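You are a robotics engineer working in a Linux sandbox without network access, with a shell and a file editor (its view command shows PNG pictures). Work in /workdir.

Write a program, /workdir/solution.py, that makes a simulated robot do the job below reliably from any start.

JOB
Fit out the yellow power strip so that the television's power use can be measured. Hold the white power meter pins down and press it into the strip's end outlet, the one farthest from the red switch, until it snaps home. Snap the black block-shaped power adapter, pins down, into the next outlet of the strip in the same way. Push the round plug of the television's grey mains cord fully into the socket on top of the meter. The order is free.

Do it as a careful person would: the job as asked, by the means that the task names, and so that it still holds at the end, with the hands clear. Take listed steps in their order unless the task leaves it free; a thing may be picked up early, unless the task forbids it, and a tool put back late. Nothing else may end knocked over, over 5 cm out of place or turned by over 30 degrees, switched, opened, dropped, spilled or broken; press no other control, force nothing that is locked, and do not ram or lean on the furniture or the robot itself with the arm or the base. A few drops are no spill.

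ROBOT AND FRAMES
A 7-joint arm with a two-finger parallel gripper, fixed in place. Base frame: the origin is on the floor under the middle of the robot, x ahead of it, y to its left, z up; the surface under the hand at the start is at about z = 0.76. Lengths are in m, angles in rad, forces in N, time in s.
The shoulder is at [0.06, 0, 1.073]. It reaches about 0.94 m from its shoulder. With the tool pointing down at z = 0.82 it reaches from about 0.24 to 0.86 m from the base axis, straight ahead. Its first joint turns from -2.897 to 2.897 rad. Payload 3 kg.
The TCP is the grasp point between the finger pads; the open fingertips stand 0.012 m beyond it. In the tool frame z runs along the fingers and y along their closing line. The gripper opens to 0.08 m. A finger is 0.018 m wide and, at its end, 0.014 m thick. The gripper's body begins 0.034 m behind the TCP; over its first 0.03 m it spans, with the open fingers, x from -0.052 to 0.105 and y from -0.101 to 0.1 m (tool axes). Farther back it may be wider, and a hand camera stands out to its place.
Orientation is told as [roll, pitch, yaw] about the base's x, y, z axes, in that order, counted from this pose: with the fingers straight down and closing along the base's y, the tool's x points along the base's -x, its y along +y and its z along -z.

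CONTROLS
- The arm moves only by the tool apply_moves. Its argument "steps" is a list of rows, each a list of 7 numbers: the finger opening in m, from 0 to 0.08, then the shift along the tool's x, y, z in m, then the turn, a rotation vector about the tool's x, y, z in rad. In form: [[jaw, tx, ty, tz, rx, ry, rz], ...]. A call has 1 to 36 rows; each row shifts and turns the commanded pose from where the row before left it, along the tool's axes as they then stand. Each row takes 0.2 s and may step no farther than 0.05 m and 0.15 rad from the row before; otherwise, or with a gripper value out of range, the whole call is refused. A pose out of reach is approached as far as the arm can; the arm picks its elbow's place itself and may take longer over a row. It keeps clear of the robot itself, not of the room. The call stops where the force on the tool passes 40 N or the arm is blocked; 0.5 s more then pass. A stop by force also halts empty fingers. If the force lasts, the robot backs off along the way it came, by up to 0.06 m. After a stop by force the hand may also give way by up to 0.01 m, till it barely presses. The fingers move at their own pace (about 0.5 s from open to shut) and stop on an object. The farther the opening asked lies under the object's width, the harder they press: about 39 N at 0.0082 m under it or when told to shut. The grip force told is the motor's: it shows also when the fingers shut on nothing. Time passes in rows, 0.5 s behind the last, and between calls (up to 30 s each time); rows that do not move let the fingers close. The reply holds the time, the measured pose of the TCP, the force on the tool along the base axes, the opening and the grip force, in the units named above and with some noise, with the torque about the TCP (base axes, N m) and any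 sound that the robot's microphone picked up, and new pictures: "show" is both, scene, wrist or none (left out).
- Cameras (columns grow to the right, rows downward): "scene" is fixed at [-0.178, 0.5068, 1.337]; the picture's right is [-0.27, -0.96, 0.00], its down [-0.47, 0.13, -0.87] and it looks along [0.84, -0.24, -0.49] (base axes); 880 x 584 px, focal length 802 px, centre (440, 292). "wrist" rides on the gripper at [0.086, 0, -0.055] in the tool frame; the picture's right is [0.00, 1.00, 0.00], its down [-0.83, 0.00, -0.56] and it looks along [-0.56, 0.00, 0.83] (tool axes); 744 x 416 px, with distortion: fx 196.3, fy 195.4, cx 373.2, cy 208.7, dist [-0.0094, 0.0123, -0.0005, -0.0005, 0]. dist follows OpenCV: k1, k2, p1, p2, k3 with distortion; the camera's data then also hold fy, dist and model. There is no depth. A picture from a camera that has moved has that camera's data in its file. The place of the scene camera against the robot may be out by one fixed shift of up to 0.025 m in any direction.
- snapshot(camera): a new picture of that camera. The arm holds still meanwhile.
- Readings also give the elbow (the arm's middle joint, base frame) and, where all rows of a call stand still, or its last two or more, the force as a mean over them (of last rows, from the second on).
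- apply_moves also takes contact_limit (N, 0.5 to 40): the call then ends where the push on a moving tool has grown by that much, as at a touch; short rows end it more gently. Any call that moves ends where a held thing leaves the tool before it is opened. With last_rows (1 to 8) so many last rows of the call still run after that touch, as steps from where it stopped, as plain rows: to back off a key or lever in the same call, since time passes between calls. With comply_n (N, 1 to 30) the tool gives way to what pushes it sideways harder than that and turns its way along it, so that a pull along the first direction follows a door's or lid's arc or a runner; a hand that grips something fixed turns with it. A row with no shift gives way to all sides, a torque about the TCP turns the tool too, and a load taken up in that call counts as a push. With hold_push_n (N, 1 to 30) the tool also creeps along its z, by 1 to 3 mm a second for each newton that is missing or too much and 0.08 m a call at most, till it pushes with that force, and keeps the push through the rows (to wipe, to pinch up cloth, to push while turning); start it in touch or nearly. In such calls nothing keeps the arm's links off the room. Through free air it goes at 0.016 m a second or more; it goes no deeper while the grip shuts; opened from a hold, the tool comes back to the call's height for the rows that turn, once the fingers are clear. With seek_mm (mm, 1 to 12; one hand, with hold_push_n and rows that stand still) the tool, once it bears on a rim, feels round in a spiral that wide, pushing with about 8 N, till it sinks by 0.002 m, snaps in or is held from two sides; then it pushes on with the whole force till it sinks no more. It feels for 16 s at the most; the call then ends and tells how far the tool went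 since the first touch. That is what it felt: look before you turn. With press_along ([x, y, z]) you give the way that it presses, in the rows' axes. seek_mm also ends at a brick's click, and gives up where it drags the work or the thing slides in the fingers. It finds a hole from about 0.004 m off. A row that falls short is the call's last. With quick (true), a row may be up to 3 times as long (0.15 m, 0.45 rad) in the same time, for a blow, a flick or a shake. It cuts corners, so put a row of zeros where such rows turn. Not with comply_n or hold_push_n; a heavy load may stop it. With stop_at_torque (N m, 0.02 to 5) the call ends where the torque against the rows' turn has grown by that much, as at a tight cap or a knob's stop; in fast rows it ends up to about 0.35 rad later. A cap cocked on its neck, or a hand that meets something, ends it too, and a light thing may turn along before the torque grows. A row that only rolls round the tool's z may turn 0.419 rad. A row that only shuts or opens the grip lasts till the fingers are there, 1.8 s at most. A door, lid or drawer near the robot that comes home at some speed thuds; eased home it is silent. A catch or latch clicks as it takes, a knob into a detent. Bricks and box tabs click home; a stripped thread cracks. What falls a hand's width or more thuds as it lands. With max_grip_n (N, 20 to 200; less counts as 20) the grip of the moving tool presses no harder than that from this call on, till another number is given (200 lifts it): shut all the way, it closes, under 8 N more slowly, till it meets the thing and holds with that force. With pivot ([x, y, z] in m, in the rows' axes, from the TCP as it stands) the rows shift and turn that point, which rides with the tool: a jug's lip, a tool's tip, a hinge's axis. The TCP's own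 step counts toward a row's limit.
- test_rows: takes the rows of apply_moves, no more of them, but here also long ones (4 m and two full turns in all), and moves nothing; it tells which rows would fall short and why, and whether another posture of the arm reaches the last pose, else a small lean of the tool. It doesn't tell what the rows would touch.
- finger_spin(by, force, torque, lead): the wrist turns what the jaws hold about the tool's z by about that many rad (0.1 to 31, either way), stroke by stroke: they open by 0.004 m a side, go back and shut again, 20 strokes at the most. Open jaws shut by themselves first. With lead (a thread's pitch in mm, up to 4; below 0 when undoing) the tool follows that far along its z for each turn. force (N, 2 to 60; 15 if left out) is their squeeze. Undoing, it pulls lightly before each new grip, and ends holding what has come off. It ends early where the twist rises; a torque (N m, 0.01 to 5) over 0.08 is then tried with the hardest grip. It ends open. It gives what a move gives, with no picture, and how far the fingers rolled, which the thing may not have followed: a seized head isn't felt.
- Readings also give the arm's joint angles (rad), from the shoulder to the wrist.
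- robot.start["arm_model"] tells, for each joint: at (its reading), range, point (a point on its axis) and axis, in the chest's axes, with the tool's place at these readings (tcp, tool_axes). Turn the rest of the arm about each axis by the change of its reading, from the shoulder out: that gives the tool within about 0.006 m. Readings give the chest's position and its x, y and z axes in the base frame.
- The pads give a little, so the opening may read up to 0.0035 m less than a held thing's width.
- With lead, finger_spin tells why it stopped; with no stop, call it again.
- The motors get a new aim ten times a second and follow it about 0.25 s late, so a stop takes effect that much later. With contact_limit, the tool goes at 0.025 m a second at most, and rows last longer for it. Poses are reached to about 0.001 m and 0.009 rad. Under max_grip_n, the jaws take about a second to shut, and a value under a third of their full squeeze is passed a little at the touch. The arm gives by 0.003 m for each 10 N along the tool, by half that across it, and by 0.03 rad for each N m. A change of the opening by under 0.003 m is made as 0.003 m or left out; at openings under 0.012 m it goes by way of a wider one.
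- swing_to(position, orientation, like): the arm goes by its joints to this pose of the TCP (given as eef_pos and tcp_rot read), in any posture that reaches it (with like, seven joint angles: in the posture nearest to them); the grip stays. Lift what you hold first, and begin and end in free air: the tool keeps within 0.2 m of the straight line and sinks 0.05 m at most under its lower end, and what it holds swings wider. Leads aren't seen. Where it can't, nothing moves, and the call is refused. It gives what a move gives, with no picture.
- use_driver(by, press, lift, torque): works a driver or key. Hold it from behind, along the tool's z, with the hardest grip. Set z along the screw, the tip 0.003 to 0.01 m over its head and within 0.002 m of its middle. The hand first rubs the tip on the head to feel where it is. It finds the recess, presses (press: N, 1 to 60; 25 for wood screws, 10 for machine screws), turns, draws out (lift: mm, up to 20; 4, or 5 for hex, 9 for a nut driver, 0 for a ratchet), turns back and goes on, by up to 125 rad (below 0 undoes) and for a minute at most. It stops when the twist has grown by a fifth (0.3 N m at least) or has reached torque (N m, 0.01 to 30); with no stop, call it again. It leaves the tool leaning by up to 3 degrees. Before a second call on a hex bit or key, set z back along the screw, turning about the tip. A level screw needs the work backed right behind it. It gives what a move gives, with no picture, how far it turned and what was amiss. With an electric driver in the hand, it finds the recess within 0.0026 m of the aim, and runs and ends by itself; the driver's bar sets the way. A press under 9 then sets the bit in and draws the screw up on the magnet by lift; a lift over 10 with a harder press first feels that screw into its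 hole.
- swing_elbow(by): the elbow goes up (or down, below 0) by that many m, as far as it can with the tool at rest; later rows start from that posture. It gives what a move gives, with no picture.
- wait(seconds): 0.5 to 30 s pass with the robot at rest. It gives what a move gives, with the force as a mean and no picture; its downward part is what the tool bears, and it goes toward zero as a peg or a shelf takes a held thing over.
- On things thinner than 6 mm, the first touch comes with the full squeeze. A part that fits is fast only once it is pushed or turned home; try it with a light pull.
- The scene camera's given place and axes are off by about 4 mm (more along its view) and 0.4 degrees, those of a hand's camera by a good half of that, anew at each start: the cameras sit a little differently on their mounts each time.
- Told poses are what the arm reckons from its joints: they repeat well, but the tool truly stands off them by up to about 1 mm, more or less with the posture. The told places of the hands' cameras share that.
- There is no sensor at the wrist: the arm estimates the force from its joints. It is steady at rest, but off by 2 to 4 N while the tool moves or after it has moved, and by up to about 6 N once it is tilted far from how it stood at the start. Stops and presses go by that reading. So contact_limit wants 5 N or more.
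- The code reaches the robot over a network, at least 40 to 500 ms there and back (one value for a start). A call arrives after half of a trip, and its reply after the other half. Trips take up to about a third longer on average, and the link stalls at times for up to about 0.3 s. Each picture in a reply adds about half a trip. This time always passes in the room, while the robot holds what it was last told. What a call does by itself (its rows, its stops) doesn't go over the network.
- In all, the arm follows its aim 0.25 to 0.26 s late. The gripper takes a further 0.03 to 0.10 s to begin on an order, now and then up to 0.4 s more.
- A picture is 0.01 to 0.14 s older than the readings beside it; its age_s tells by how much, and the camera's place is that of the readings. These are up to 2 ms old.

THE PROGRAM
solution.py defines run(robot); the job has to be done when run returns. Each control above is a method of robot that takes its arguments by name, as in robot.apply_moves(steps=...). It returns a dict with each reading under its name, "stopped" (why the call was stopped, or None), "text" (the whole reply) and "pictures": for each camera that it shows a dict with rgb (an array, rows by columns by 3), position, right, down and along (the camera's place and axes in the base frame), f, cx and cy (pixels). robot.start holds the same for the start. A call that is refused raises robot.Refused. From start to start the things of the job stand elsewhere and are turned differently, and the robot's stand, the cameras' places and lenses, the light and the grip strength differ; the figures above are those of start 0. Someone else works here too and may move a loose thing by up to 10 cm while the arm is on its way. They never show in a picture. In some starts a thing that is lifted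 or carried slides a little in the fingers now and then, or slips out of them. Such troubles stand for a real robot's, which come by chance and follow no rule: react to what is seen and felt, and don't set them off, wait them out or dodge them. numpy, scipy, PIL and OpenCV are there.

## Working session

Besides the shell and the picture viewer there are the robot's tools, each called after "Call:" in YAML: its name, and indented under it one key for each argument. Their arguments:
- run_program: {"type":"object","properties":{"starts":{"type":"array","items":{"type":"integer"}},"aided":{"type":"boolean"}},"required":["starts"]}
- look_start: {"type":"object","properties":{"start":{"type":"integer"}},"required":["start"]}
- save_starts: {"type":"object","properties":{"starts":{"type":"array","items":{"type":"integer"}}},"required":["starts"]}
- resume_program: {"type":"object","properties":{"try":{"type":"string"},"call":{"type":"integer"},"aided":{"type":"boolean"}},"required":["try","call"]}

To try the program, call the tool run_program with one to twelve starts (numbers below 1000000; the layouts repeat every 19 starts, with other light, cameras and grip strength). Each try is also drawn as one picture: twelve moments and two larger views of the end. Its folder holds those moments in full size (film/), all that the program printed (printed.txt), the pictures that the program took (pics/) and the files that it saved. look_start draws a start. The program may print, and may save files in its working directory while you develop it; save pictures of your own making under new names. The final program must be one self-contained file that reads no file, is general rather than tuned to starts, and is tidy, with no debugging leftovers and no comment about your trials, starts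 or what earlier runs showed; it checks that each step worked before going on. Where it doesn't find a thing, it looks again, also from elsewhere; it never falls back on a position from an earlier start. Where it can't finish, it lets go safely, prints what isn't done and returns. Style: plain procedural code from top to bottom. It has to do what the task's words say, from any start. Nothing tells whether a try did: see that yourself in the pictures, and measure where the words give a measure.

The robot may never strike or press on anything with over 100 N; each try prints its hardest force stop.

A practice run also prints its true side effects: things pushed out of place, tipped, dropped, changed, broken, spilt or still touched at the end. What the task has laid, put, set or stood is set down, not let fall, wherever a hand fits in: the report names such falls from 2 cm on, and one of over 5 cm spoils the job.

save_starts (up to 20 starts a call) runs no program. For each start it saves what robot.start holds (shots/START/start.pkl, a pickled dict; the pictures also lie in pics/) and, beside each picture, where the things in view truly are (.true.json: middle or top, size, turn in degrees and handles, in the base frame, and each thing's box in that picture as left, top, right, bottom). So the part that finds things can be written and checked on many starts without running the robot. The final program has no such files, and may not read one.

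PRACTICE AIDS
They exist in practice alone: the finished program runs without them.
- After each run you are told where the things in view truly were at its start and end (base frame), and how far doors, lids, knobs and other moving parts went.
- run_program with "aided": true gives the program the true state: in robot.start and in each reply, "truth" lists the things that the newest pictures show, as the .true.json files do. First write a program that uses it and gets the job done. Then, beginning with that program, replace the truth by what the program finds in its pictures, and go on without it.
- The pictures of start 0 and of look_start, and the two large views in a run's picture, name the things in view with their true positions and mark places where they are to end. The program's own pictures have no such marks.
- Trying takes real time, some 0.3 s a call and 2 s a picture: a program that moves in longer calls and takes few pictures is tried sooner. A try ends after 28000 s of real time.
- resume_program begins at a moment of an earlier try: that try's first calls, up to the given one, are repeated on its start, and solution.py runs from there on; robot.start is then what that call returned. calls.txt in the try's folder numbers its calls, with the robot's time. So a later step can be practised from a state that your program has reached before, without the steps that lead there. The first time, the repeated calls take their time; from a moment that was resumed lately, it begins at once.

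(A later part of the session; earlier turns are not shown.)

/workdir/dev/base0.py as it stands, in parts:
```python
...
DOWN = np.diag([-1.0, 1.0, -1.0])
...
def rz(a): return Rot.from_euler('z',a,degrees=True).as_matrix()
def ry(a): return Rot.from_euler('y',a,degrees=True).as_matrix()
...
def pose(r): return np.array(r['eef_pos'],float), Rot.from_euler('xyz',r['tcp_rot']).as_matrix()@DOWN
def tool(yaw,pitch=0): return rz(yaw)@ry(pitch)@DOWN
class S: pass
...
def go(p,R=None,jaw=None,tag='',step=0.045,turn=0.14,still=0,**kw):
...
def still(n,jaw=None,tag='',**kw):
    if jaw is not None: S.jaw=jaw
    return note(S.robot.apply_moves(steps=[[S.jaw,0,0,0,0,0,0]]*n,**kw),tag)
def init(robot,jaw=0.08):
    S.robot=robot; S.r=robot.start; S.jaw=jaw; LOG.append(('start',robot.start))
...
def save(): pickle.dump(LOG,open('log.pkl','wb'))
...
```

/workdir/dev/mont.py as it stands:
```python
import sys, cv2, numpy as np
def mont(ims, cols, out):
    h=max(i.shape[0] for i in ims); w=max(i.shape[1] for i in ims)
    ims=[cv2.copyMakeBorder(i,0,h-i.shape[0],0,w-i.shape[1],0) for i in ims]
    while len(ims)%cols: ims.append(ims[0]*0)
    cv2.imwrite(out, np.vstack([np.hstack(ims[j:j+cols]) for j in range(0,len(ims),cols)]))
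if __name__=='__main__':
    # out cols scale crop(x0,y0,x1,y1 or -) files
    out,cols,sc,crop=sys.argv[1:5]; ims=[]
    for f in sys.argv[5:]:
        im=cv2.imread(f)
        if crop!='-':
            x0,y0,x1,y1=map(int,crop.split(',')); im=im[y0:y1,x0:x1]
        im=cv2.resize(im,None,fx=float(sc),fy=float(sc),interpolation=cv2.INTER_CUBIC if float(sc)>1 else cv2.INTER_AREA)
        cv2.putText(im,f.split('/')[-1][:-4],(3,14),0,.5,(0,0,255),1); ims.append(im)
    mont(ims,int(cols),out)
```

View /workdir/v/a.jpg

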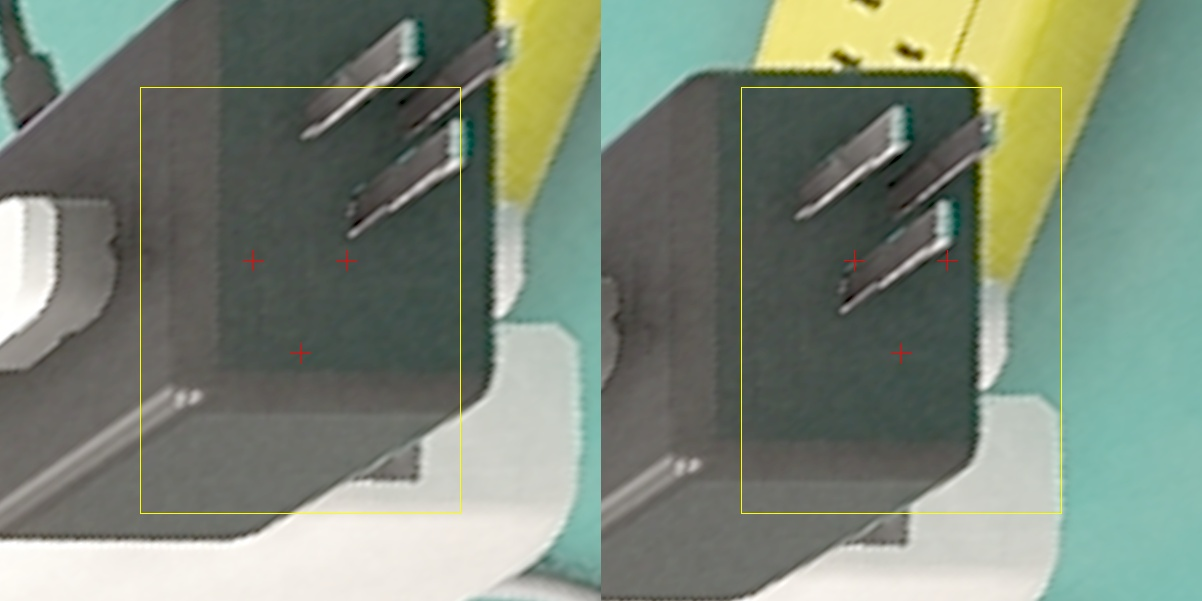

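Call:
resume_program:
  try: "003_start0"
  call: 11
  aided: true

```text
start 0: the program ran to its end; ended at 38 s after 6 calls; force stops 0; side effects: none; picture: runs/004_start0/film.png
truly, at the start (base frame, m): second board outlet middle [0.493, 0.57, 0.794], turned -33.0 degrees; right board outlet middle [0.6, 0.5, 0.794], turned -33.0 degrees; television plug middle [0.625, 0.359, 0.783], turned 152.0 degrees; meter outlet middle [0.427, 0.337, 0.82], turned -52.0 degrees; meter reset key middle [0.416, 0.382, 0.81], slid to -0.0 (shut 0.0, open 0.001); meter mode key middle [0.402, 0.4, 0.804], slid to -0.0 (shut 0.0, open 0.001); power meter middle [0.409, 0.359, 0.782], turned -52.0 degrees; power adapter middle [0.379, 0.506, 0.791], turned -45.0 degrees; power board middle [0.478, 0.579, 0.777], turned -33.0 degrees
truly, at the end (base frame, m): right board outlet middle [0.599, 0.5, 0.794], turned -33.0 degrees; television plug middle [0.625, 0.359, 0.783], turned 152.0 degrees; meter outlet middle [0.427, 0.337, 0.82], turned -52.0 degrees; power adapter middle [0.49, 0.568, 0.811], turned -33.0 degrees; power board middle [0.478, 0.579, 0.777], turned -33.0 degrees; power board switch middle [0.347, 0.664, 0.796], turned to 12.0 degrees (shut -12.0, open 12.0); meter mode key middle [0.402, 0.4, 0.804], slid to -0.0 (shut 0.0, open 0.001); meter reset key middle [0.416, 0.382, 0.81], slid to -0.0 (shut 0.0, open 0.001); phono plug middle [0.653, 0.666, 0.766], turned -56.0 degrees; power meter middle [0.409, 0.359, 0.782], turned -52.0 degrees; phono plug middle [0.674, 0.683, 0.766], turned -48.0 degrees; coiled av lead middle [0.444, 0.808, 0.806], turned -53.0 degrees; universal remote mute key middle [0.712, 0.707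, 0.779], slid to -0.0 (shut 0.0, open 0.001); gamepad plug middle [0.756, 0.521, 0.791], turned -91.0 degrees; universal remote menu key middle [0.711, 0.733, 0.779], slid to -0.0 (shut 0.0, open 0.001); universal remote louder key middle [0.732, 0.705, 0.779], slid to -0.0 (shut 0.0, open 0.001)
truly, parts that move: meter reset key slides from 0 (shut) to 1 (open) mm: -0 at the start, -0 to -0 on the way, -0 at the end; meter mode key slides from 0 (shut) to 1 (open) mm: -0 at the start, -0 to -0 on the way, -0 at the end; power board switch turns from -12 (shut) to 12 (open) degrees: 12 at the start, 12 to 12 on the way, 12 at the end; universal remote mute key slides from 0 (shut) to 1 (open) mm: -0 at the start, -0 to -0 on the way, -0 at the end; universal remote menu key slides from 0 (shut) to 1 (open) mm: -0 at the start, -0 to -0 on the way, -0 at the end; universal remote louder key slides from 0 (shut) to 1 (open) mm: -0 at the start, -0 to -0 on the way, -0 at the end
tool got
     err mm [-0.2 -0.1 11.1] deg 0.37 q [0.829, 0.799, 0.115, 1.487, -0.115, 0.859, -0.007]
time_s: 22.6
eef_pos: [0.4936, 0.5697, 0.839]
tcp_rot: [-0.005, -0.001, 0.991]
force: [-1.1, 0.5, -1.5]
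torque: [-0.08, -0.12, 0.08]
opening: 0.0479
grasp_force: 39.4
joint angles: [0.829, 0.799, 0.115, 1.487, -0.115, 0.859, -0.007]
elbow: [0.245, 0.2159, 1.2339]
joints allow a turn about the tool's z of: [2.443, -4.014]
chest position: [0.0, 0.0001, 1.0731]
chest axes: [[1.0, 0.0, 0.0], [0.0, 1.0, 0.0], [0.0, 0.0, 1.0]]
stopped in row 5: the force on the tool changed by as much as was asked; the commanded pose now lies on the row's line, as far along as the tool got
seek t 33.0 p [0.4901, 0.5666, 0.8268] rot [-0.4 -0.6 56.8] F [-1.4, -0.8, -1.1] T [-0.01, -0.09, 0.09] op 0.0479 38.8 stop stopped in row 3: it sank and bears again, or is held from two sides; the commanded pose is now the measured one
time_s: 33.0
eef_pos: [0.4901, 0.5666, 0.8268]
tcp_rot: [-0.007, -0.01, 0.992]
force: [-1.4, -0.8, -1.1]
mean force: [-0.65, -0.3, 6.08]
torque: [-0.01, -0.09, 0.09]
opening: 0.0479
grasp_force: 38.8
joint angles: [0.827, 0.803, 0.117, 1.52, -0.124, 0.815, 0.002]
elbow: [0.2449, 0.216, 1.233]
joints allow a turn about the tool's z of: [2.443, -4.014]
the tool went since the first touch: [-0.004, -0.0035, -0.0121]
chest position: [0.0, 0.0001, 1.0731]
chest axes: [[1.0, 0.0, 0.0], [0.0, 1.0, 0.0], [0.0, 0.0, 1.0]]
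stopped in row 3: it sank and bears again, or is held from two sides; the commanded pose is now the measured one
push t 34.7 p [0.4903, 0.567, 0.823] rot [-0.3 -0.6 56.8] F [-8.4, -10.4, 24.6] T [-0.33, 0.18, 0.04] op 0.0479 39.0 stop None
time_s: 34.7
eef_pos: [0.4903, 0.567, 0.823]
tcp_rot: [-0.006, -0.011, 0.991]
force: [-8.4, -10.4, 24.6]
mean force: [-7.24, -8.99, 18.15]
torque: [-0.33, 0.18, 0.04]
opening: 0.0479
grasp_force: 39.0
joint angles: [0.826, 0.815, 0.119, 1.511, -0.124, 0.813, 0.0]
elbow: [0.247, 0.2171, 1.2299]
joints allow a turn about the tool's z of: [2.443, -4.014]
chest position: [-0.0008, -0.0007, 1.073]
chest axes: [[1.0, 0.0, 0.0006], [0.0, 1.0, 0.0007], [-0.0006, -0.0007, 1.0]]
heard: snap
open t 37.3 p [0.4903, 0.5671, 0.823] rot [-0.3 -0.5 56.8] F [-0.8, 0.5, -0.4] T [-0.14, -0.13, 0.07] op 0.0799 0.0 stop None
up t 38.3 p [0.4903, 0.5669, 0.8882] rot [ 0.1 -0.1 56.8] F [0.1, -0.2, 0.3] T [0.06, 0.14, -0.01] op 0.0799 0.1 stop None
     err mm [  0.   -0.2 -14.8] deg 0.27 q [0.812, 0.709, 0.136, 1.515, -0.108, 0.925, -0.01]
```

```bash
cd /workdir; head -5 runs/004_start0/printed.txt; cat runs/004_start0/calls.txt; python3 -c "
import pickle
for t,r in pickle.load(open('runs/004_start0/log.pkl','rb'))[-3:]:
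    print(t, list(r.keys())); print(r['text']); print([x for x in r['truth'] if 'adapter' in x['name']])
"; P=runs/004_start0/pics; ls $P
```

```text
low t 21.0 p [0.4938, 0.5698, 0.8429] rot [ 0.2  0.1 56.8] F [-2.3, -0.5, -3.2] T [-0.06, -0.23, 0.04] op 0.0479 38.3 stop None
     err mm [ 0.8 -0.2 -0.1] deg 0.32 q [0.824, 0.796, 0.12, 1.485, -0.108, 0.869, -0.014]
touch t 22.6 p [0.4936, 0.5697, 0.839] rot [-0.3 -0.1 56.8] F [-1.1, 0.5, -1.5] T [-0.08, -0.12, 0.08] op 0.0479 39.4 stop stopped in row 5: the force on the tool changed by as much as was asked; the commanded pose now lies on the row's line, as far along as the tool got
     err mm [-0.2 -0.1 11.1] deg 0.37 q [0.829, 0.799, 0.115, 1.487, -0.115, 0.859, -0.007]
time_s: 22.6
1 1.8 s apply_moves
2 3.4 s apply_moves
3 4.5 s apply_moves
4 5.9 s apply_moves
5 7.4 s apply_moves
6 8.9 s apply_moves
7 10.4 s apply_moves
8 11.8 s apply_moves
9 14.8 s apply_moves
10 17.6 s apply_moves
11 19.7 s apply_moves
12 21.0 s apply_moves
13 22.6 s apply_moves
14 33.0 s apply_moves
15 34.7 s apply_moves
16 37.3 s apply_moves
17 38.3 s apply_moves
push ['stopped', 'text', 'time_s', 'eef_pos', 'tcp_rot', 'force', 'mean force', 'torque', 'opening', 'grasp_force', 'joint angles', 'elbow', "joints allow a turn about the tool's z of", 'chest position', 'chest axes', 'heard', 'truth', 'pictures']
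time_s: 34.7
eef_pos: [0.4903, 0.567, 0.823]
tcp_rot: [-0.006, -0.011, 0.991]
force: [-8.4, -10.4, 24.6]
mean force: [-7.24, -8.99, 18.15]
torque: [-0.33, 0.18, 0.04]
opening: 0.0479
grasp_force: 39.0
joint angles: [0.826, 0.815, 0.119, 1.511, -0.124, 0.813, 0.0]
elbow: [0.247, 0.2171, 1.2299]
joints allow a turn about the tool's z of: [2.443, -4.014]
chest position: [-0.0008, -0.0007, 1.073]
chest axes: [[1.0, 0.0, 0.0006], [0.0, 1.0, 0.0007], [-0.0006, -0.0007, 1.0]]
heard: snap
[{'name': 'power adapter', 'centre': [0.49, 0.568, 0.811], 'size': [0.048, 0.064, 0.062], 'yaw': -33.0, 'tilt': 0, 'foot_top_z': [0.779, 0.842]}]
open ['stopped', 'text', 'time_s', 'eef_pos', 'tcp_rot', 'force', 'mean force', 'torque', 'opening', 'grasp_force', 'joint angles', 'elbow', "joints allow a turn about the tool's z of", 'chest position', 'chest axes', 'truth', 'pictures']
time_s: 37.3
eef_pos: [0.4903, 0.5671, 0.823]
tcp_rot: [-0.006, -0.009, 0.991]
force: [-0.8, 0.5, -0.4]
mean force: [-0.74, 0.52, -0.64]
torque: [-0.14, -0.13, 0.07]
opening: 0.0799
grasp_force: 0.0
joint angles: [0.826, 0.812, 0.119, 1.515, -0.124, 0.812, 0.0]
elbow: [0.247, 0.2158, 1.231]
joints allow a turn about the tool's z of: [2.443, -4.014]
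chest position: [0.0001, -0.0, 1.0729]
chest axes: [[1.0, 0.0, 0.0], [0.0, 1.0, 0.0], [0.0, 0.0, 1.0]]
[{'name': 'power adapter', 'centre': [0.49, 0.568, 0.811], 'size': [0.048, 0.064, 0.062], 'yaw': -33.0, 'tilt': 0, 'foot_top_z': [0.779, 0.842]}]
up ['stopped', 'text', 'time_s', 'eef_pos', 'tcp_rot', 'force', 'torque', 'opening', 'grasp_force', 'joint angles', 'elbow', "joints allow a turn about the tool's z of", 'chest position', 'chest axes', 'truth', 'pictures']
time_s: 38.3
eef_pos: [0.4903, 0.5669, 0.8882]
tcp_rot: [0.002, -0.002, 0.991]
force: [0.1, -0.2, 0.3]
torque: [0.06, 0.14, -0.01]
opening: 0.0799
grasp_force: 0.1
joint angles: [0.812, 0.709, 0.136, 1.515, -0.108, 0.925, -0.01]
elbow: [0.2358, 0.202, 1.2599]
joints allow a turn about the tool's z of: [2.443, -4.014]
chest position: [0.0002, 0.0001, 1.0729]
chest axes: [[1.0, 0.0, -0.0001], [0.0, 1.0, -0.0001], [0.0001, 0.0001, 1.0]]
[{'name': 'power adapter', 'centre': [0.49, 0.568, 0.811], 'size': [0.048, 0.064, 0.062], 'yaw': -33.0, 'tilt': 0, 'foot_top_z': [0.779, 0.842]}]
015_scene.json
015_scene.png
015_wrist.json
015_wrist.png
018_scene.json
018_scene.png
018_wrist.json
018_wrist.png
019_scene.json
019_scene.png
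019_wrist.json
019_wrist.png
021_scene.json
021_scene.png
021_wrist.json
021_wrist.png
```

View /workdir/runs/004_start0/film.png

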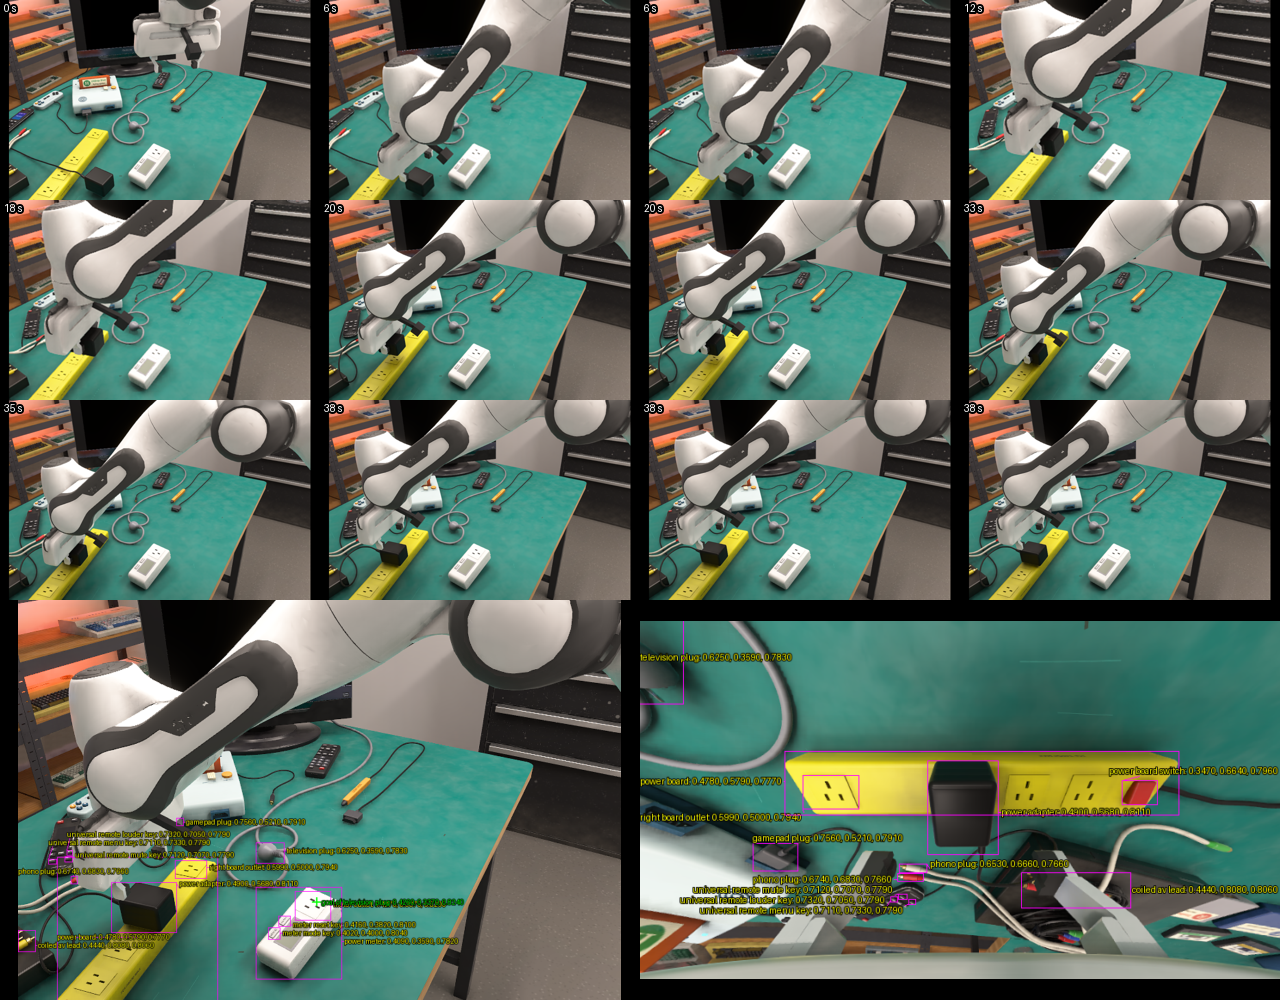

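```bash
cd /workdir/dev; cat > e4.py <<'EOF'
def run(robot):
    init(robot,0.08)
    M=rz(-52)@ry(-14); m=np.array([0.427,0.337,0.820]); o1=np.array([0.5995,0.5,0.794])
    R=M@DOWN
    go([0.47,0.42,0.95],tool(0),tag='via')
    g=m-M[:,2]*0.018-M[:,0]*0.004
    go(g+M[:,2]*0.06,R,tag='over',show='wrist',still=2)
    go(g,R,tag='down',show='wrist',still=2)
    still(3,jaw=0.0,tag='grip',show='wrist')
    go(g+[0,0,0.06],R,tag='lift',show='wrist',still=2)
    go([0.3,0.4,1.0],tool(-20),tag='show0')
    go([0.2,0.4,1.12],ry(90)@tool(-20),tag='show',show='scene',still=2)
    go([0.2,0.4,1.12],ry(40)@tool(-20),tag='show2',show='scene',still=2)
    go([0.3,0.4,1.0],tool(-20),tag='show0')
    R=tool(-33)
    t=o1+R[:,0]*0.004
    go([t[0],t[1],0.89],R,tag='hover',show='wrist',still=2)
    go([t[0],t[1],0.842],R,tag='low',show='both',still=2)
    p,_=pose(S.r)
    r=go(p+[0,0,-0.015],R,tag='touch',contact_limit=6,step=0.003)
    r=still(3,tag='seek',hold_push_n=25,seek_mm=5,show='both')
    print(r['text'])
    r=still(5,tag='push',hold_push_n=30,show='both')
    print(r['text'])
    still(2,tag='rest')
    still(4,jaw=0.08,tag='open')
    still(2,tag='rest')
    p,_=pose(S.r)
    go(p+[0,0,0.08],R,tag='up',show='both')
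    still(2,tag='rest')
    save()
EOF
cat base0.py e4.py > ../solution.py
```

```text
(no output)
```

Call:
resume_program:
  try: "004_start0"
  call: 17
  aided: true

```text
start 0: the program ran to its end; ended at 79 s after 19 calls; force stops 0; side effects: none; picture: runs/005_start0/film.png
truly, at the start (base frame, m): second board outlet middle [0.493, 0.57, 0.794], turned -33.0 degrees; right board outlet middle [0.6, 0.5, 0.794], turned -33.0 degrees; television plug middle [0.625, 0.359, 0.783], turned 152.0 degrees; meter outlet middle [0.427, 0.337, 0.82], turned -52.0 degrees; meter reset key middle [0.416, 0.382, 0.81], slid to -0.0 (shut 0.0, open 0.001); meter mode key middle [0.402, 0.4, 0.804], slid to -0.0 (shut 0.0, open 0.001); power meter middle [0.409, 0.359, 0.782], turned -52.0 degrees; power adapter middle [0.379, 0.506, 0.791], turned -45.0 degrees; power board middle [0.478, 0.579, 0.777], turned -33.0 degrees
truly, at the end (base frame, m): second board outlet middle [0.492, 0.57, 0.794], turned -33.0 degrees; television plug middle [0.625, 0.359, 0.783], turned 152.0 degrees; meter outlet middle [0.602, 0.498, 0.838], turned -33.0 degrees; meter reset key middle [0.576, 0.538, 0.84], slid to -0.0 (shut 0.0, open 0.001); power meter middle [0.571, 0.518, 0.809], turned -33.0 degrees; meter mode key middle [0.556, 0.551, 0.84], slid to -0.0 (shut 0.0, open 0.001); power adapter middle [0.49, 0.568, 0.814], turned -33.0 degrees; power board middle [0.478, 0.579, 0.777], turned -33.0 degrees; gamepad plug middle [0.756, 0.521, 0.791], turned -91.0 degrees; phono plug middle [0.653, 0.666, 0.766], turned -56.0 degrees; gamepad cord middle [0.772, 0.595, 0.767]; phono plug middle [0.674, 0.683, 0.766], turned -48.0 degrees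; universal remote mute key middle [0.712, 0.707, 0.779], slid to -0.0 (shut 0.0, open 0.001); adapter cord middle [0.746, 0.683, 0.776]; universal remote louder key middle [0.732, 0.705, 0.779], slid to -0.0 (shut 0.0, open 0.001); universal remote right key middle [0.748, 0.705, 0.779], slid to -0.0 (shut 0.0, open 0.001)
truly, parts that move: meter reset key slides from 0 (shut) to 1 (open) mm: -0 at the start, -0 to -0 on the way, -0 at the end; meter mode key slides from 0 (shut) to 1 (open) mm: -0 at the start, -0 to -0 on the way, -0 at the end; universal remote mute key slides from 0 (shut) to 1 (open) mm: -0 at the start, -0 to -0 on the way, -0 at the end; universal remote menu key slides from 0 (shut) to 1 (open) mm: -0 at the start, -0 to -0 on the way, -0 at the end; universal remote louder key slides from 0 (shut) to 1 (open) mm: -0 at the start, -0 to -0 on the way, -0 at the end; power board switch turns from -12 (shut) to 12 (open) degrees: 12 at the start, 12 to 12 on the way, 12 at the end; console reset button slides from 0 (shut) to 3 (open) mm: -0 at the start, -0 to -0 on the way, -0 at the end; console power switch slides from 0 (shut) to 12 (open) mm: 12 at the start, 12 to 12 on the way, 12 at the end
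] F [0.6, 0.2, 2.1] T [0.01, 0.08, 0.06] op 0.0598 39.4 stop stopped in row 5: the force on the tool changed by as much as was asked; the commanded pose now lies on the row's line, as far along as the tool got
     err mm [0.4 0.  9.8] deg 0.06 q [0.934, 0.88, -0.244, 1.368, 0.236, 0.923, 1.21]
seek t 69.5 p [0.5983, 0.5005, 0.8214] rot [  0.    0.  -33.1] F [-0.1, -1.0, 1.2] T [0.04, -0.08, -0.02] op 0.0598 38.9 stop stopped in row 3: it sank and bears again, or is held from two sides; the commanded pose is now the measured one
time_s: 69.5
eef_pos: [0.5983, 0.5005, 0.8214]
tcp_rot: [0.0, 0.0, -0.577]
force: [-0.1, -1.0, 1.2]
mean force: [0.02, -0.71, 7.22]
torque: [0.04, -0.08, -0.02]
opening: 0.0598
grasp_force: 38.9
joint angles: [0.925, 0.906, -0.236, 1.363, 0.237, 0.899, 1.208]
elbow: [0.2549, 0.227, 1.205]
joints allow a turn about the tool's z of: [1.047, -5.411]
the tool went since the first touch: [0.0017, -0.0019, -0.0157]
chest position: [0.0, 0.0001, 1.0731]
chest axes: [[1.0, 0.0, 0.0], [0.0, 1.0, 0.0], [0.0, 0.0, 1.0]]
heard: snap
stopped in row 3: it sank and bears again, or is held from two sides; the commanded pose is now the measured one
push t 71.4 p [0.5984, 0.5007, 0.8214] rot [  0.    0.  -33.1] F [-9.6, -9.9, 28.4] T [-0.19, 0.29, -0.03] op 0.0598 38.6 stop None
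time_s: 71.4
eef_pos: [0.5984, 0.5007, 0.8214]
tcp_rot: [0.0, 0.0, -0.577]
force: [-9.6, -9.9, 28.4]
mean force: [-7.96, -8.49, 22.04]
torque: [-0.19, 0.29, -0.03]
opening: 0.0598
grasp_force: 38.6
joint angles: [0.922, 0.913, -0.234, 1.354, 0.236, 0.904, 1.208]
elbow: [0.2559, 0.2273, 1.2031]
joints allow a turn about the tool's z of: [1.047, -5.411]
chest position: [-0.0006, -0.0007, 1.0729]
chest axes: [[1.0, 0.0, 0.0008], [0.0, 1.0, 0.0007], [-0.0008, -0.0007, 1.0]]
rest t 72.5 p [0.5986, 0.5008, 0.8214] rot [  0.    0.  -33.1] F [-9.7, -9.9, 28.6] T [-0.17, 0.29, -0.01] op 0.0598 38.4 stop None
open t 75.4 p [0.5987, 0.501, 0.8214] rot [  0.   0. -33.] F [0.8, 0.5, 0.5] T [-0.08, 0.05, 0.05] op 0.0799 0.1 stop None
rest t 76.4 p [0.5987, 0.501, 0.8214] rot [  0.   0. -33.] F [0.7, 0.5, 0.5] T [-0.07, 0.05, 0.04] op 0.0799 0.1 stop None
up t 77.4 p [0.5987, 0.5009, 0.8844] rot [  0.   0. -33.] F [-0.5, 0.3, -0.6] T [0.0, -0.1, 0.14] op 0.0799 0.0 stop None
     err mm [  0.   -0.1 -17. ] deg 0.00 q [0.93, 0.806, -0.246, 1.367, 0.211, 0.993, 1.218]
rest t 78.5 p [0.5989, 0.501, 0.8847] rot [  0.   0. -33.] F [-0.2, 0.1, -0.2] T [0.09, -0.04, 0.18] op 0.0799 0.1 stop None
```

```bash
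cd /workdir; cut -c1-170 runs/005_start0/printed.txt | grep -v "err mm" | head -14; python3 -c "
import pickle
for t,r in pickle.load(open('runs/005_start0/log.pkl','rb')):
    print(t, r.get('heard'), [(x['name'][6:],x['centre'],x['tilt'],x['foot_top_z']) for x in r['truth'] if x['name'] in ('power adapter','power meter')])
"; P=runs/005_start0/pics; ls $P/*.png; python3 dev/mont.py v/a.jpg 2 1 - $P/*_wrist.png; python3 dev/mont.py v/b.jpg 2 1 - $(ls $P/*_scene.png | head -3 | tail -2)
```

```text
via t 41.8 p [0.4717, 0.4211, 0.9501] rot [ 0.1 -0.2  0.1] F [1.3, 0.6, 2.5] T [0.02, 0.1, 0.03] op 0.0799 0.0 stop None
over t 44.9 p [0.4187, 0.3473, 0.8596] rot [ -0.3 -13.8 -51.7] F [-0.7, -1.5, 1.1] T [-0.02, -0.01, 0.06] op 0.0799 0.1 stop None
down t 46.4 p [0.4271, 0.3362, 0.8016] rot [  0.  -14.2 -52.2] F [0.5, -0.1, 0.7] T [-0.08, -0.13, -0.04] op 0.0799 0.1 stop None
grip t 47.9 p [0.4271, 0.3364, 0.8017] rot [  0.  -14.1 -52.3] F [1.1, -0.1, 0.8] T [-0.05, -0.03, 0.01] op 0.0598 39.0 stop None
lift t 49.4 p [0.4269, 0.337, 0.8615] rot [  0.  -14.2 -51.8] F [-0.7, 0.1, -1.5] T [-0.22, -0.14, -0.01] op 0.0598 38.7 stop None
show0 t 51.0 p [0.2999, 0.399, 0.9999] rot [  0.1   0.1 -19.8] F [0.9, -0.2, 0.0] T [-0.04, 0.14, -0.03] op 0.0598 39.2 stop None
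show t 54.5 p [0.2001, 0.4005, 1.1205] rot [-90.3  70.2 -90.4] F [0.5, -0.8, -0.6] T [0.26, -0.31, -0.19] op 0.0598 38.4 stop None
show2 t 56.9 p [0.2003, 0.4002, 1.1203] rot [-15.6  36.7 -25.2] F [1.0, -0.9, -1.2] T [0.11, -0.13, -0.04] op 0.0598 39.3 stop None
show0 t 58.6 p [0.2993, 0.3989, 0.9989] rot [ -0.4   0.3 -19.8] F [-0.7, -0.4, -1.1] T [0.1, -0.25, 0.03] op 0.0598 38.6 stop None
hover t 61.2 p [0.5966, 0.5011, 0.8898] rot [  0.   0. -33.] F [0.7, -1.0, -0.9] T [0.07, 0.02, -0.03] op 0.0598 39.7 stop None
low t 62.7 p [0.596, 0.5023, 0.8426] rot [ -0.1   0.  -33. ] F [0.2, 1.0, 0.0] T [-0.06, 0.02, 0.07] op 0.0598 39.0 stop None
touch t 64.5 p [0.5964, 0.5023, 0.8374] rot [  0.    0.  -33.1] F [0.6, 0.2, 2.1] T [0.01, 0.08, 0.06] op 0.0598 39.4 stop stopped in row 5: the force on the tool changed
seek t 69.5 p [0.5983, 0.5005, 0.8214] rot [  0.    0.  -33.1] F [-0.1, -1.0, 1.2] T [0.04, -0.08, -0.02] op 0.0598 38.9 stop stopped in row 3: it sank and bears again, o
time_s: 69.5
start None [('adapter', [0.49, 0.568, 0.814], 0, [0.783, 0.846]), ('meter', [0.409, 0.359, 0.782], 14, [0.738, 0.826])]
via None [('meter', [0.409, 0.359, 0.782], 14, [0.738, 0.826]), ('adapter', [0.49, 0.568, 0.814], 0, [0.783, 0.846])]
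over None [('meter', [0.409, 0.359, 0.782], 14, [0.738, 0.826]), ('adapter', [0.49, 0.568, 0.814], 0, [0.783, 0.846])]
down None [('meter', [0.409, 0.359, 0.782], 14, [0.738, 0.826]), ('adapter', [0.49, 0.568, 0.814], 0, [0.783, 0.846])]
grip None [('meter', [0.409, 0.359, 0.782], 14, [0.738, 0.826]), ('adapter', [0.49, 0.568, 0.814], 0, [0.783, 0.846])]
lift None [('meter', [0.409, 0.359, 0.842], 14, [0.798, 0.886]), ('adapter', [0.49, 0.568, 0.814], 0, [0.783, 0.846])]
show0 None [('meter', [0.269, 0.41, 0.988], 0, [0.959, 1.018]), ('adapter', [0.49, 0.568, 0.814], 0, [0.783, 0.846])]
show None [('meter', [0.189, 0.411, 1.15], 90, [1.08, 1.22]), ('adapter', [0.49, 0.568, 0.814], 0, [0.783, 0.846])]
show2 None [('meter', [0.17, 0.411, 1.13], 39, [1.063, 1.197]), ('adapter', [0.49, 0.568, 0.814], 0, [0.783, 0.846])]
show0 None [('meter', [0.269, 0.41, 0.987], 0, [0.957, 1.017]), ('adapter', [0.49, 0.568, 0.814], 0, [0.783, 0.846])]
hover None [('meter', [0.569, 0.518, 0.878], 0, [0.848, 0.907]), ('adapter', [0.49, 0.568, 0.814], 0, [0.783, 0.846])]
low None [('meter', [0.569, 0.519, 0.83], 0, [0.801, 0.86]), ('adapter', [0.49, 0.568, 0.814], 0, [0.783, 0.846])]
touch None [('meter', [0.569, 0.519, 0.825], 0, [0.795, 0.855]), ('adapter', [0.49, 0.568, 0.814], 0, [0.783, 0.846])]
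seek snap [('meter', [0.571, 0.518, 0.809], 0, [0.78, 0.839]), ('adapter', [0.49, 0.567, 0.814], 0, [0.783, 0.846])]
push None [('meter', [0.571, 0.518, 0.809], 0, [0.78, 0.839]), ('adapter', [0.49, 0.567, 0.814], 0, [0.783, 0.846])]
rest None [('meter', [0.571, 0.518, 0.809], 0, [0.78, 0.839]), ('adapter', [0.49, 0.567, 0.814], 0, [0.783, 0.846])]
open None [('meter', [0.571, 0.518, 0.809], 0, [0.78, 0.839]), ('adapter', [0.49, 0.568, 0.814], 0, [0.783, 0.846])]
rest None [('meter', [0.571, 0.518, 0.809], 0, [0.78, 0.839]), ('adapter', [0.49, 0.568, 0.814], 0, [0.783, 0.846])]
up None [('meter', [0.571, 0.518, 0.809], 0, [0.78, 0.839]), ('adapter', [0.49, 0.568, 0.814], 0, [0.783, 0.846])]
rest None [('meter', [0.571, 0.518, 0.809], 0, [0.78, 0.839]), ('adapter', [0.49, 0.568, 0.814], 0, [0.783, 0.846])]
runs/005_start0/pics/024_scene.png
runs/005_start0/pics/024_wrist.png
runs/005_start0/pics/026_wrist.png
runs/005_start0/pics/028_wrist.png
runs/005_start0/pics/029_wrist.png
runs/005_start0/pics/030_wrist.png
runs/005_start0/pics/033_scene.png
runs/005_start0/pics/034_scene.png
runs/005_start0/pics/036_wrist.png
runs/005_start0/pics/037_scene.png
runs/005_start0/pics/037_wrist.png
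runs/005_start0/pics/039_scene.png
runs/005_start0/pics/039_wrist.png
runs/005_start0/pics/040_scene.png
runs/005_start0/pics/040_wrist.png
runs/005_start0/pics/045_scene.png
runs/005_start0/pics/045_wrist.png
```

View /workdir/v/a.jpg

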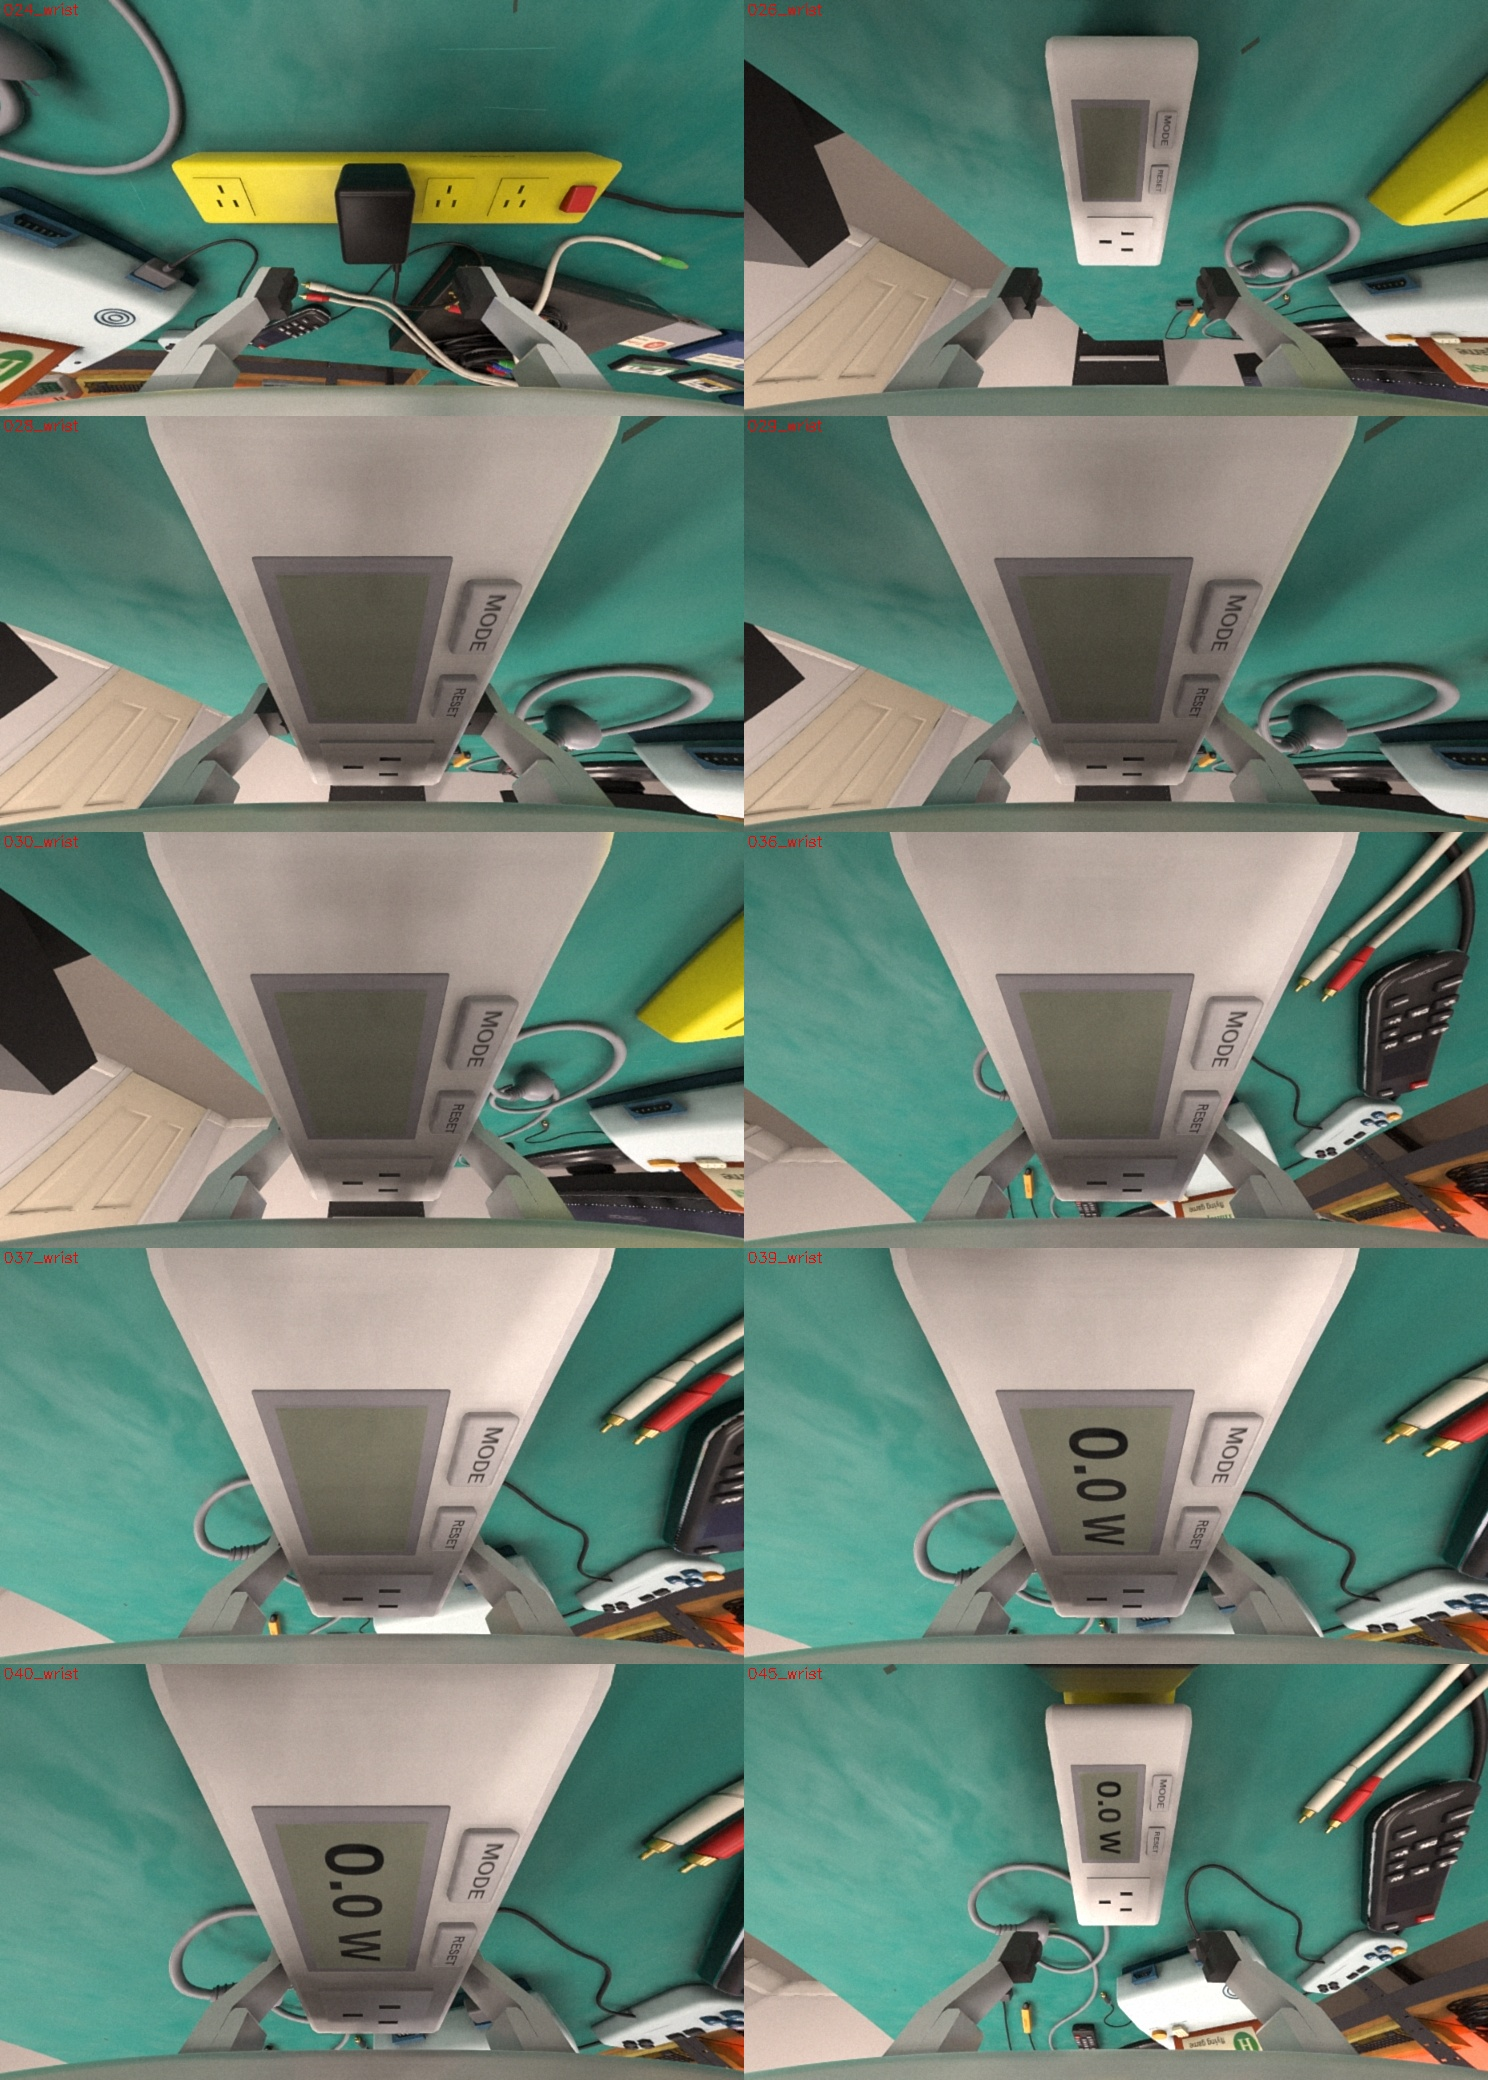

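View /workdir/v/b.jpg

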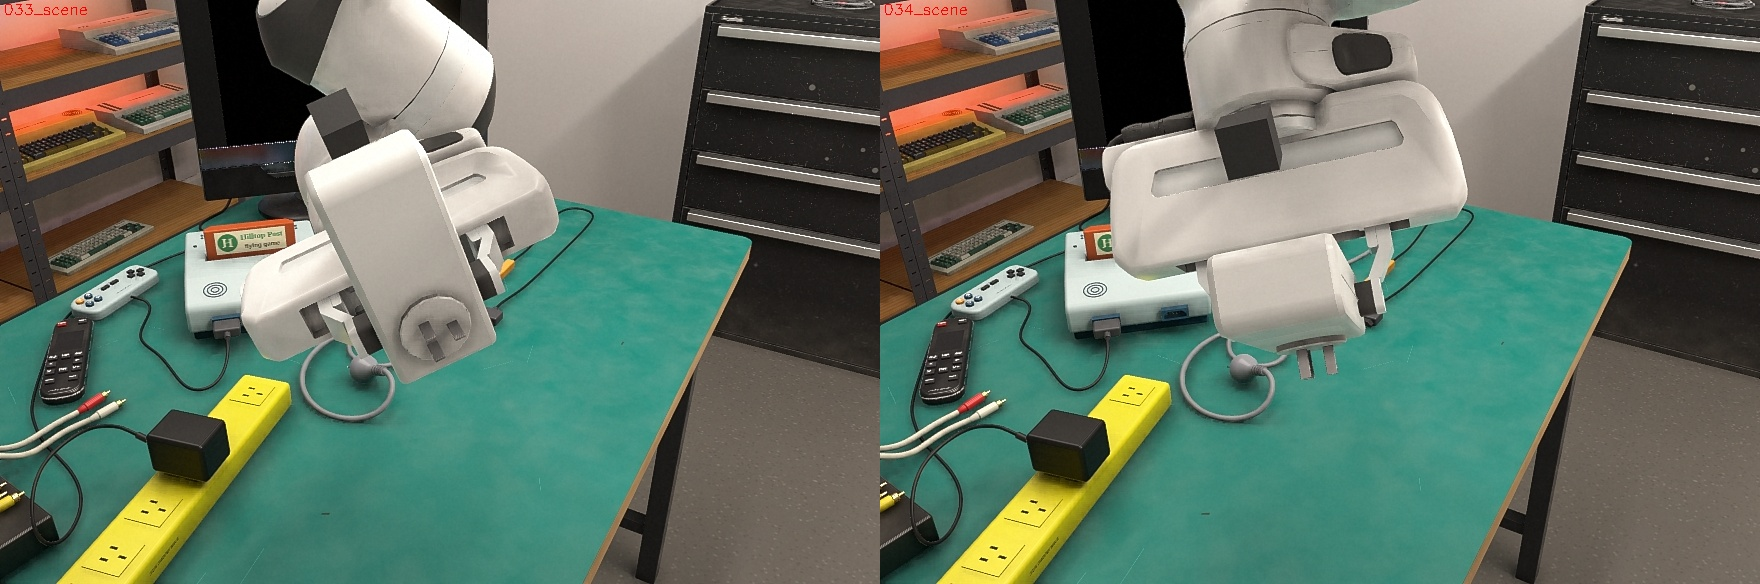

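```bash
cd /workdir/dev; cat > kin0.py <<'EOF'
from cam0 import *
s=pickle.load(open('../shots/0/start.pkl','rb')); A=s['arm_model']
AT=np.array(A['at']); RG=np.array(A['range']); PT=np.array(A['point']); AX=np.array(A['axis']); AX/=np.linalg.norm(AX,axis=1)[:,None]
TCP=np.array(A['tcp']); TA=np.array(A['tool_axes']).T; CH=np.array([0,0,1.0731])
def rod(a,t):
    K=np.array([[0,-a[2],a[1]],[a[2],0,-a[0]],[-a[1],a[0],0]]); return np.eye(3)+np.sin(t)*K+(1-np.cos(t))*K@K
def fk(q):
    R=np.eye(3); t=np.zeros(3); ax=[];pt=[]
    for i in range(7):
        ax.append(R@AX[i]); pt.append(R@PT[i]+t)
        Ri=rod(AX[i],q[i]-AT[i]); t=t+R@(PT[i]-Ri@PT[i]); R=R@Ri
    p=R@TCP+t; ax=np.array(ax); pt=np.array(pt)
    return p+CH,R@TA,np.vstack([np.cross(ax,p-pt).T,ax.T])
def ik(p,R,q0,it=60,m=0.03):
    q=np.array(q0,float)
    for _ in range(it):
        P,Q,J=fk(q); e=np.r_[p-P,0.3*Rot.from_matrix(R@Q.T).as_rotvec()]; J[3:]*=0.3
        if np.linalg.norm(e)<3e-4: return q
        dq=J.T@np.linalg.solve(J@J.T+4e-4*np.eye(6),e)
        bad=((q+dq<RG[:,0]+m)|(q+dq>RG[:,1]-m))
        if bad.any():
            J[:,bad]=0; dq=J.T@np.linalg.solve(J@J.T+4e-4*np.eye(6),e)
        q=np.clip(q+dq*min(1,0.5/abs(dq).max()),RG[:,0]+m,RG[:,1]-m)
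if __name__=='__main__':
  for sock in ([0.602,0.498],[0.673,0.498],[0.638,0.534],[0.602,0.569],[0.567,0.463]):
    print(sock, 'radial az',np.degrees(np.arctan2(sock[1],sock[0]-0.06)).round())
    for th in (-45,-30,0,10,20,30,45):
        row=''
        for yaw in range(-180,180,10):
            R=rz(yaw)@ry(-th)@DOWN   # th>0: camera down
            ok=False
            for q7 in (-3,-0.8,1.5):
                if all(ik(np.array([*sock,z]),R,[0.7,0.8,0,1.4,0,0.9,q7]) is not None for z in (0.88,0.91)): ok=True;break
            row+='#' if ok else '.'
        print('%4d'%th,row)
EOF
time python3 kin0.py
```

```text
[0.602, 0.498] radial az 43.0
 -45 ################..............######
 -30 #################...........########
   0 ####################################
  10 ####################################
  20 ##.....#############################
  30 ..........#########################.
  45 ............######################..
[0.673, 0.498] radial az 39.0
 -45 ##############.................#####
 -30 ##############.................#####
   0 ####################################
  10 ...........#######################..
  20 ............#####################...
  30 .............###################....
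  45 .............###################....
[0.638, 0.534] radial az 43.0
 -45 ##############..................####
 -30 ##############.................#####
   0 ####################################
  10 ...........########################.
  20 ............#####################...
  30 .............###################....
  45 ..............##################....
[0.602, 0.569] radial az 46.0
 -45 ##############..................####
 -30 ###############................#####
   0 ####################################
  10 ...........########################.
  20 .............#####################..
  30 .............####################...
  45 ..............##################....
[0.567, 0.463] radial az 42.0
 -45 ##################..........########
 -30 ####################################
   0 ####################################
  10 ####################################
  20 ####################################
  30 ####################################
  45 ..........##########################/workdir/dev/kin0.py:23: RuntimeWarning: divide by zero encountered in scalar divide
  q=np.clip(q+dq*min(1,0.5/abs(dq).max()),RG[:,0]+m,RG[:,1]-m)

real	0m22.718s
user	0m22.680s
sys	0m0.096s
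```

Call:
save_starts:
  starts: [19,20,21,40,1001]

```text
shots/19: start.pkl, pics/000_scene.true.json, pics/000_wrist.true.json
shots/20: start.pkl, pics/000_scene.true.json, pics/000_wrist.true.json
shots/21: start.pkl, pics/000_scene.true.json, pics/000_wrist.true.json
shots/40: start.pkl, pics/000_scene.true.json, pics/000_wrist.true.json
shots/1001: start.pkl, pics/000_scene.true.json, pics/000_wrist.true.json
```

```bash
cd /workdir; python3 -c "
import pickle, json
for i in [0,19,1,20,2,21,40,13,1001]:
    s=pickle.load(open(f'shots/{i}/start.pkl','rb'))
    T={t['name']:t for t in json.load(open(f'shots/{i}/pics/000_wrist.true.json'))['things']}
    t=T['television plug']; print(i,i%19,s['eef_pos'],s['pictures']['scene']['position'],t['centre'],t['yaw'],t['tilt'],T['meter outlet']['centre'])
"
```

```text
0 0 [0.4084, 0.2884, 1.0955] [-0.178   0.5068  1.337 ] [0.625, 0.359, 0.783] 152.0 66 [0.427, 0.337, 0.82]
19 0 [0.463, 0.1199, 1.0325] [0.9515 0.5409 1.4108] [0.625, 0.359, 0.783] 152.0 66 [0.427, 0.337, 0.82]
1 1 [0.4884, 0.2061, 1.121] [0.9241 0.5129 1.4483] [0.587, 0.216, 0.786] -72.0 52 [0.427, 0.336, 0.82]
20 1 [0.5106, -0.0009, 1.0949] [-0.1837  0.3981  1.3302] [0.587, 0.216, 0.786] -72.0 52 [0.427, 0.336, 0.82]
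2 2 [0.33, 0.3558, 1.0874] [0.1183 0.6613 1.4798] [0.629, 0.297, 0.793] -51.0 0 [0.498, 0.336, 0.82]
21 2 [0.3608, 0.324, 1.0963] [0.9509 0.7321 1.3158] [0.629, 0.297, 0.793] -51.0 0 [0.498, 0.336, 0.82]
40 2 [0.3783, 0.25, 1.122] [0.8491 0.5667 1.5206] [0.629, 0.297, 0.793] -51.0 0 [0.497, 0.337, 0.82]
13 13 [0.4593, 0.2856, 1.055] [0.072  0.6673 1.4854] [0.533, 0.294, 0.786] 165.0 56 [0.427, 0.337, 0.82]
1001 13 [0.1277, 0.5335, 1.0937] [ 0.7138 -0.041   1.4025] [0.533, 0.294, 0.786] 165.0 56 [0.427, 0.337, 0.82]
```

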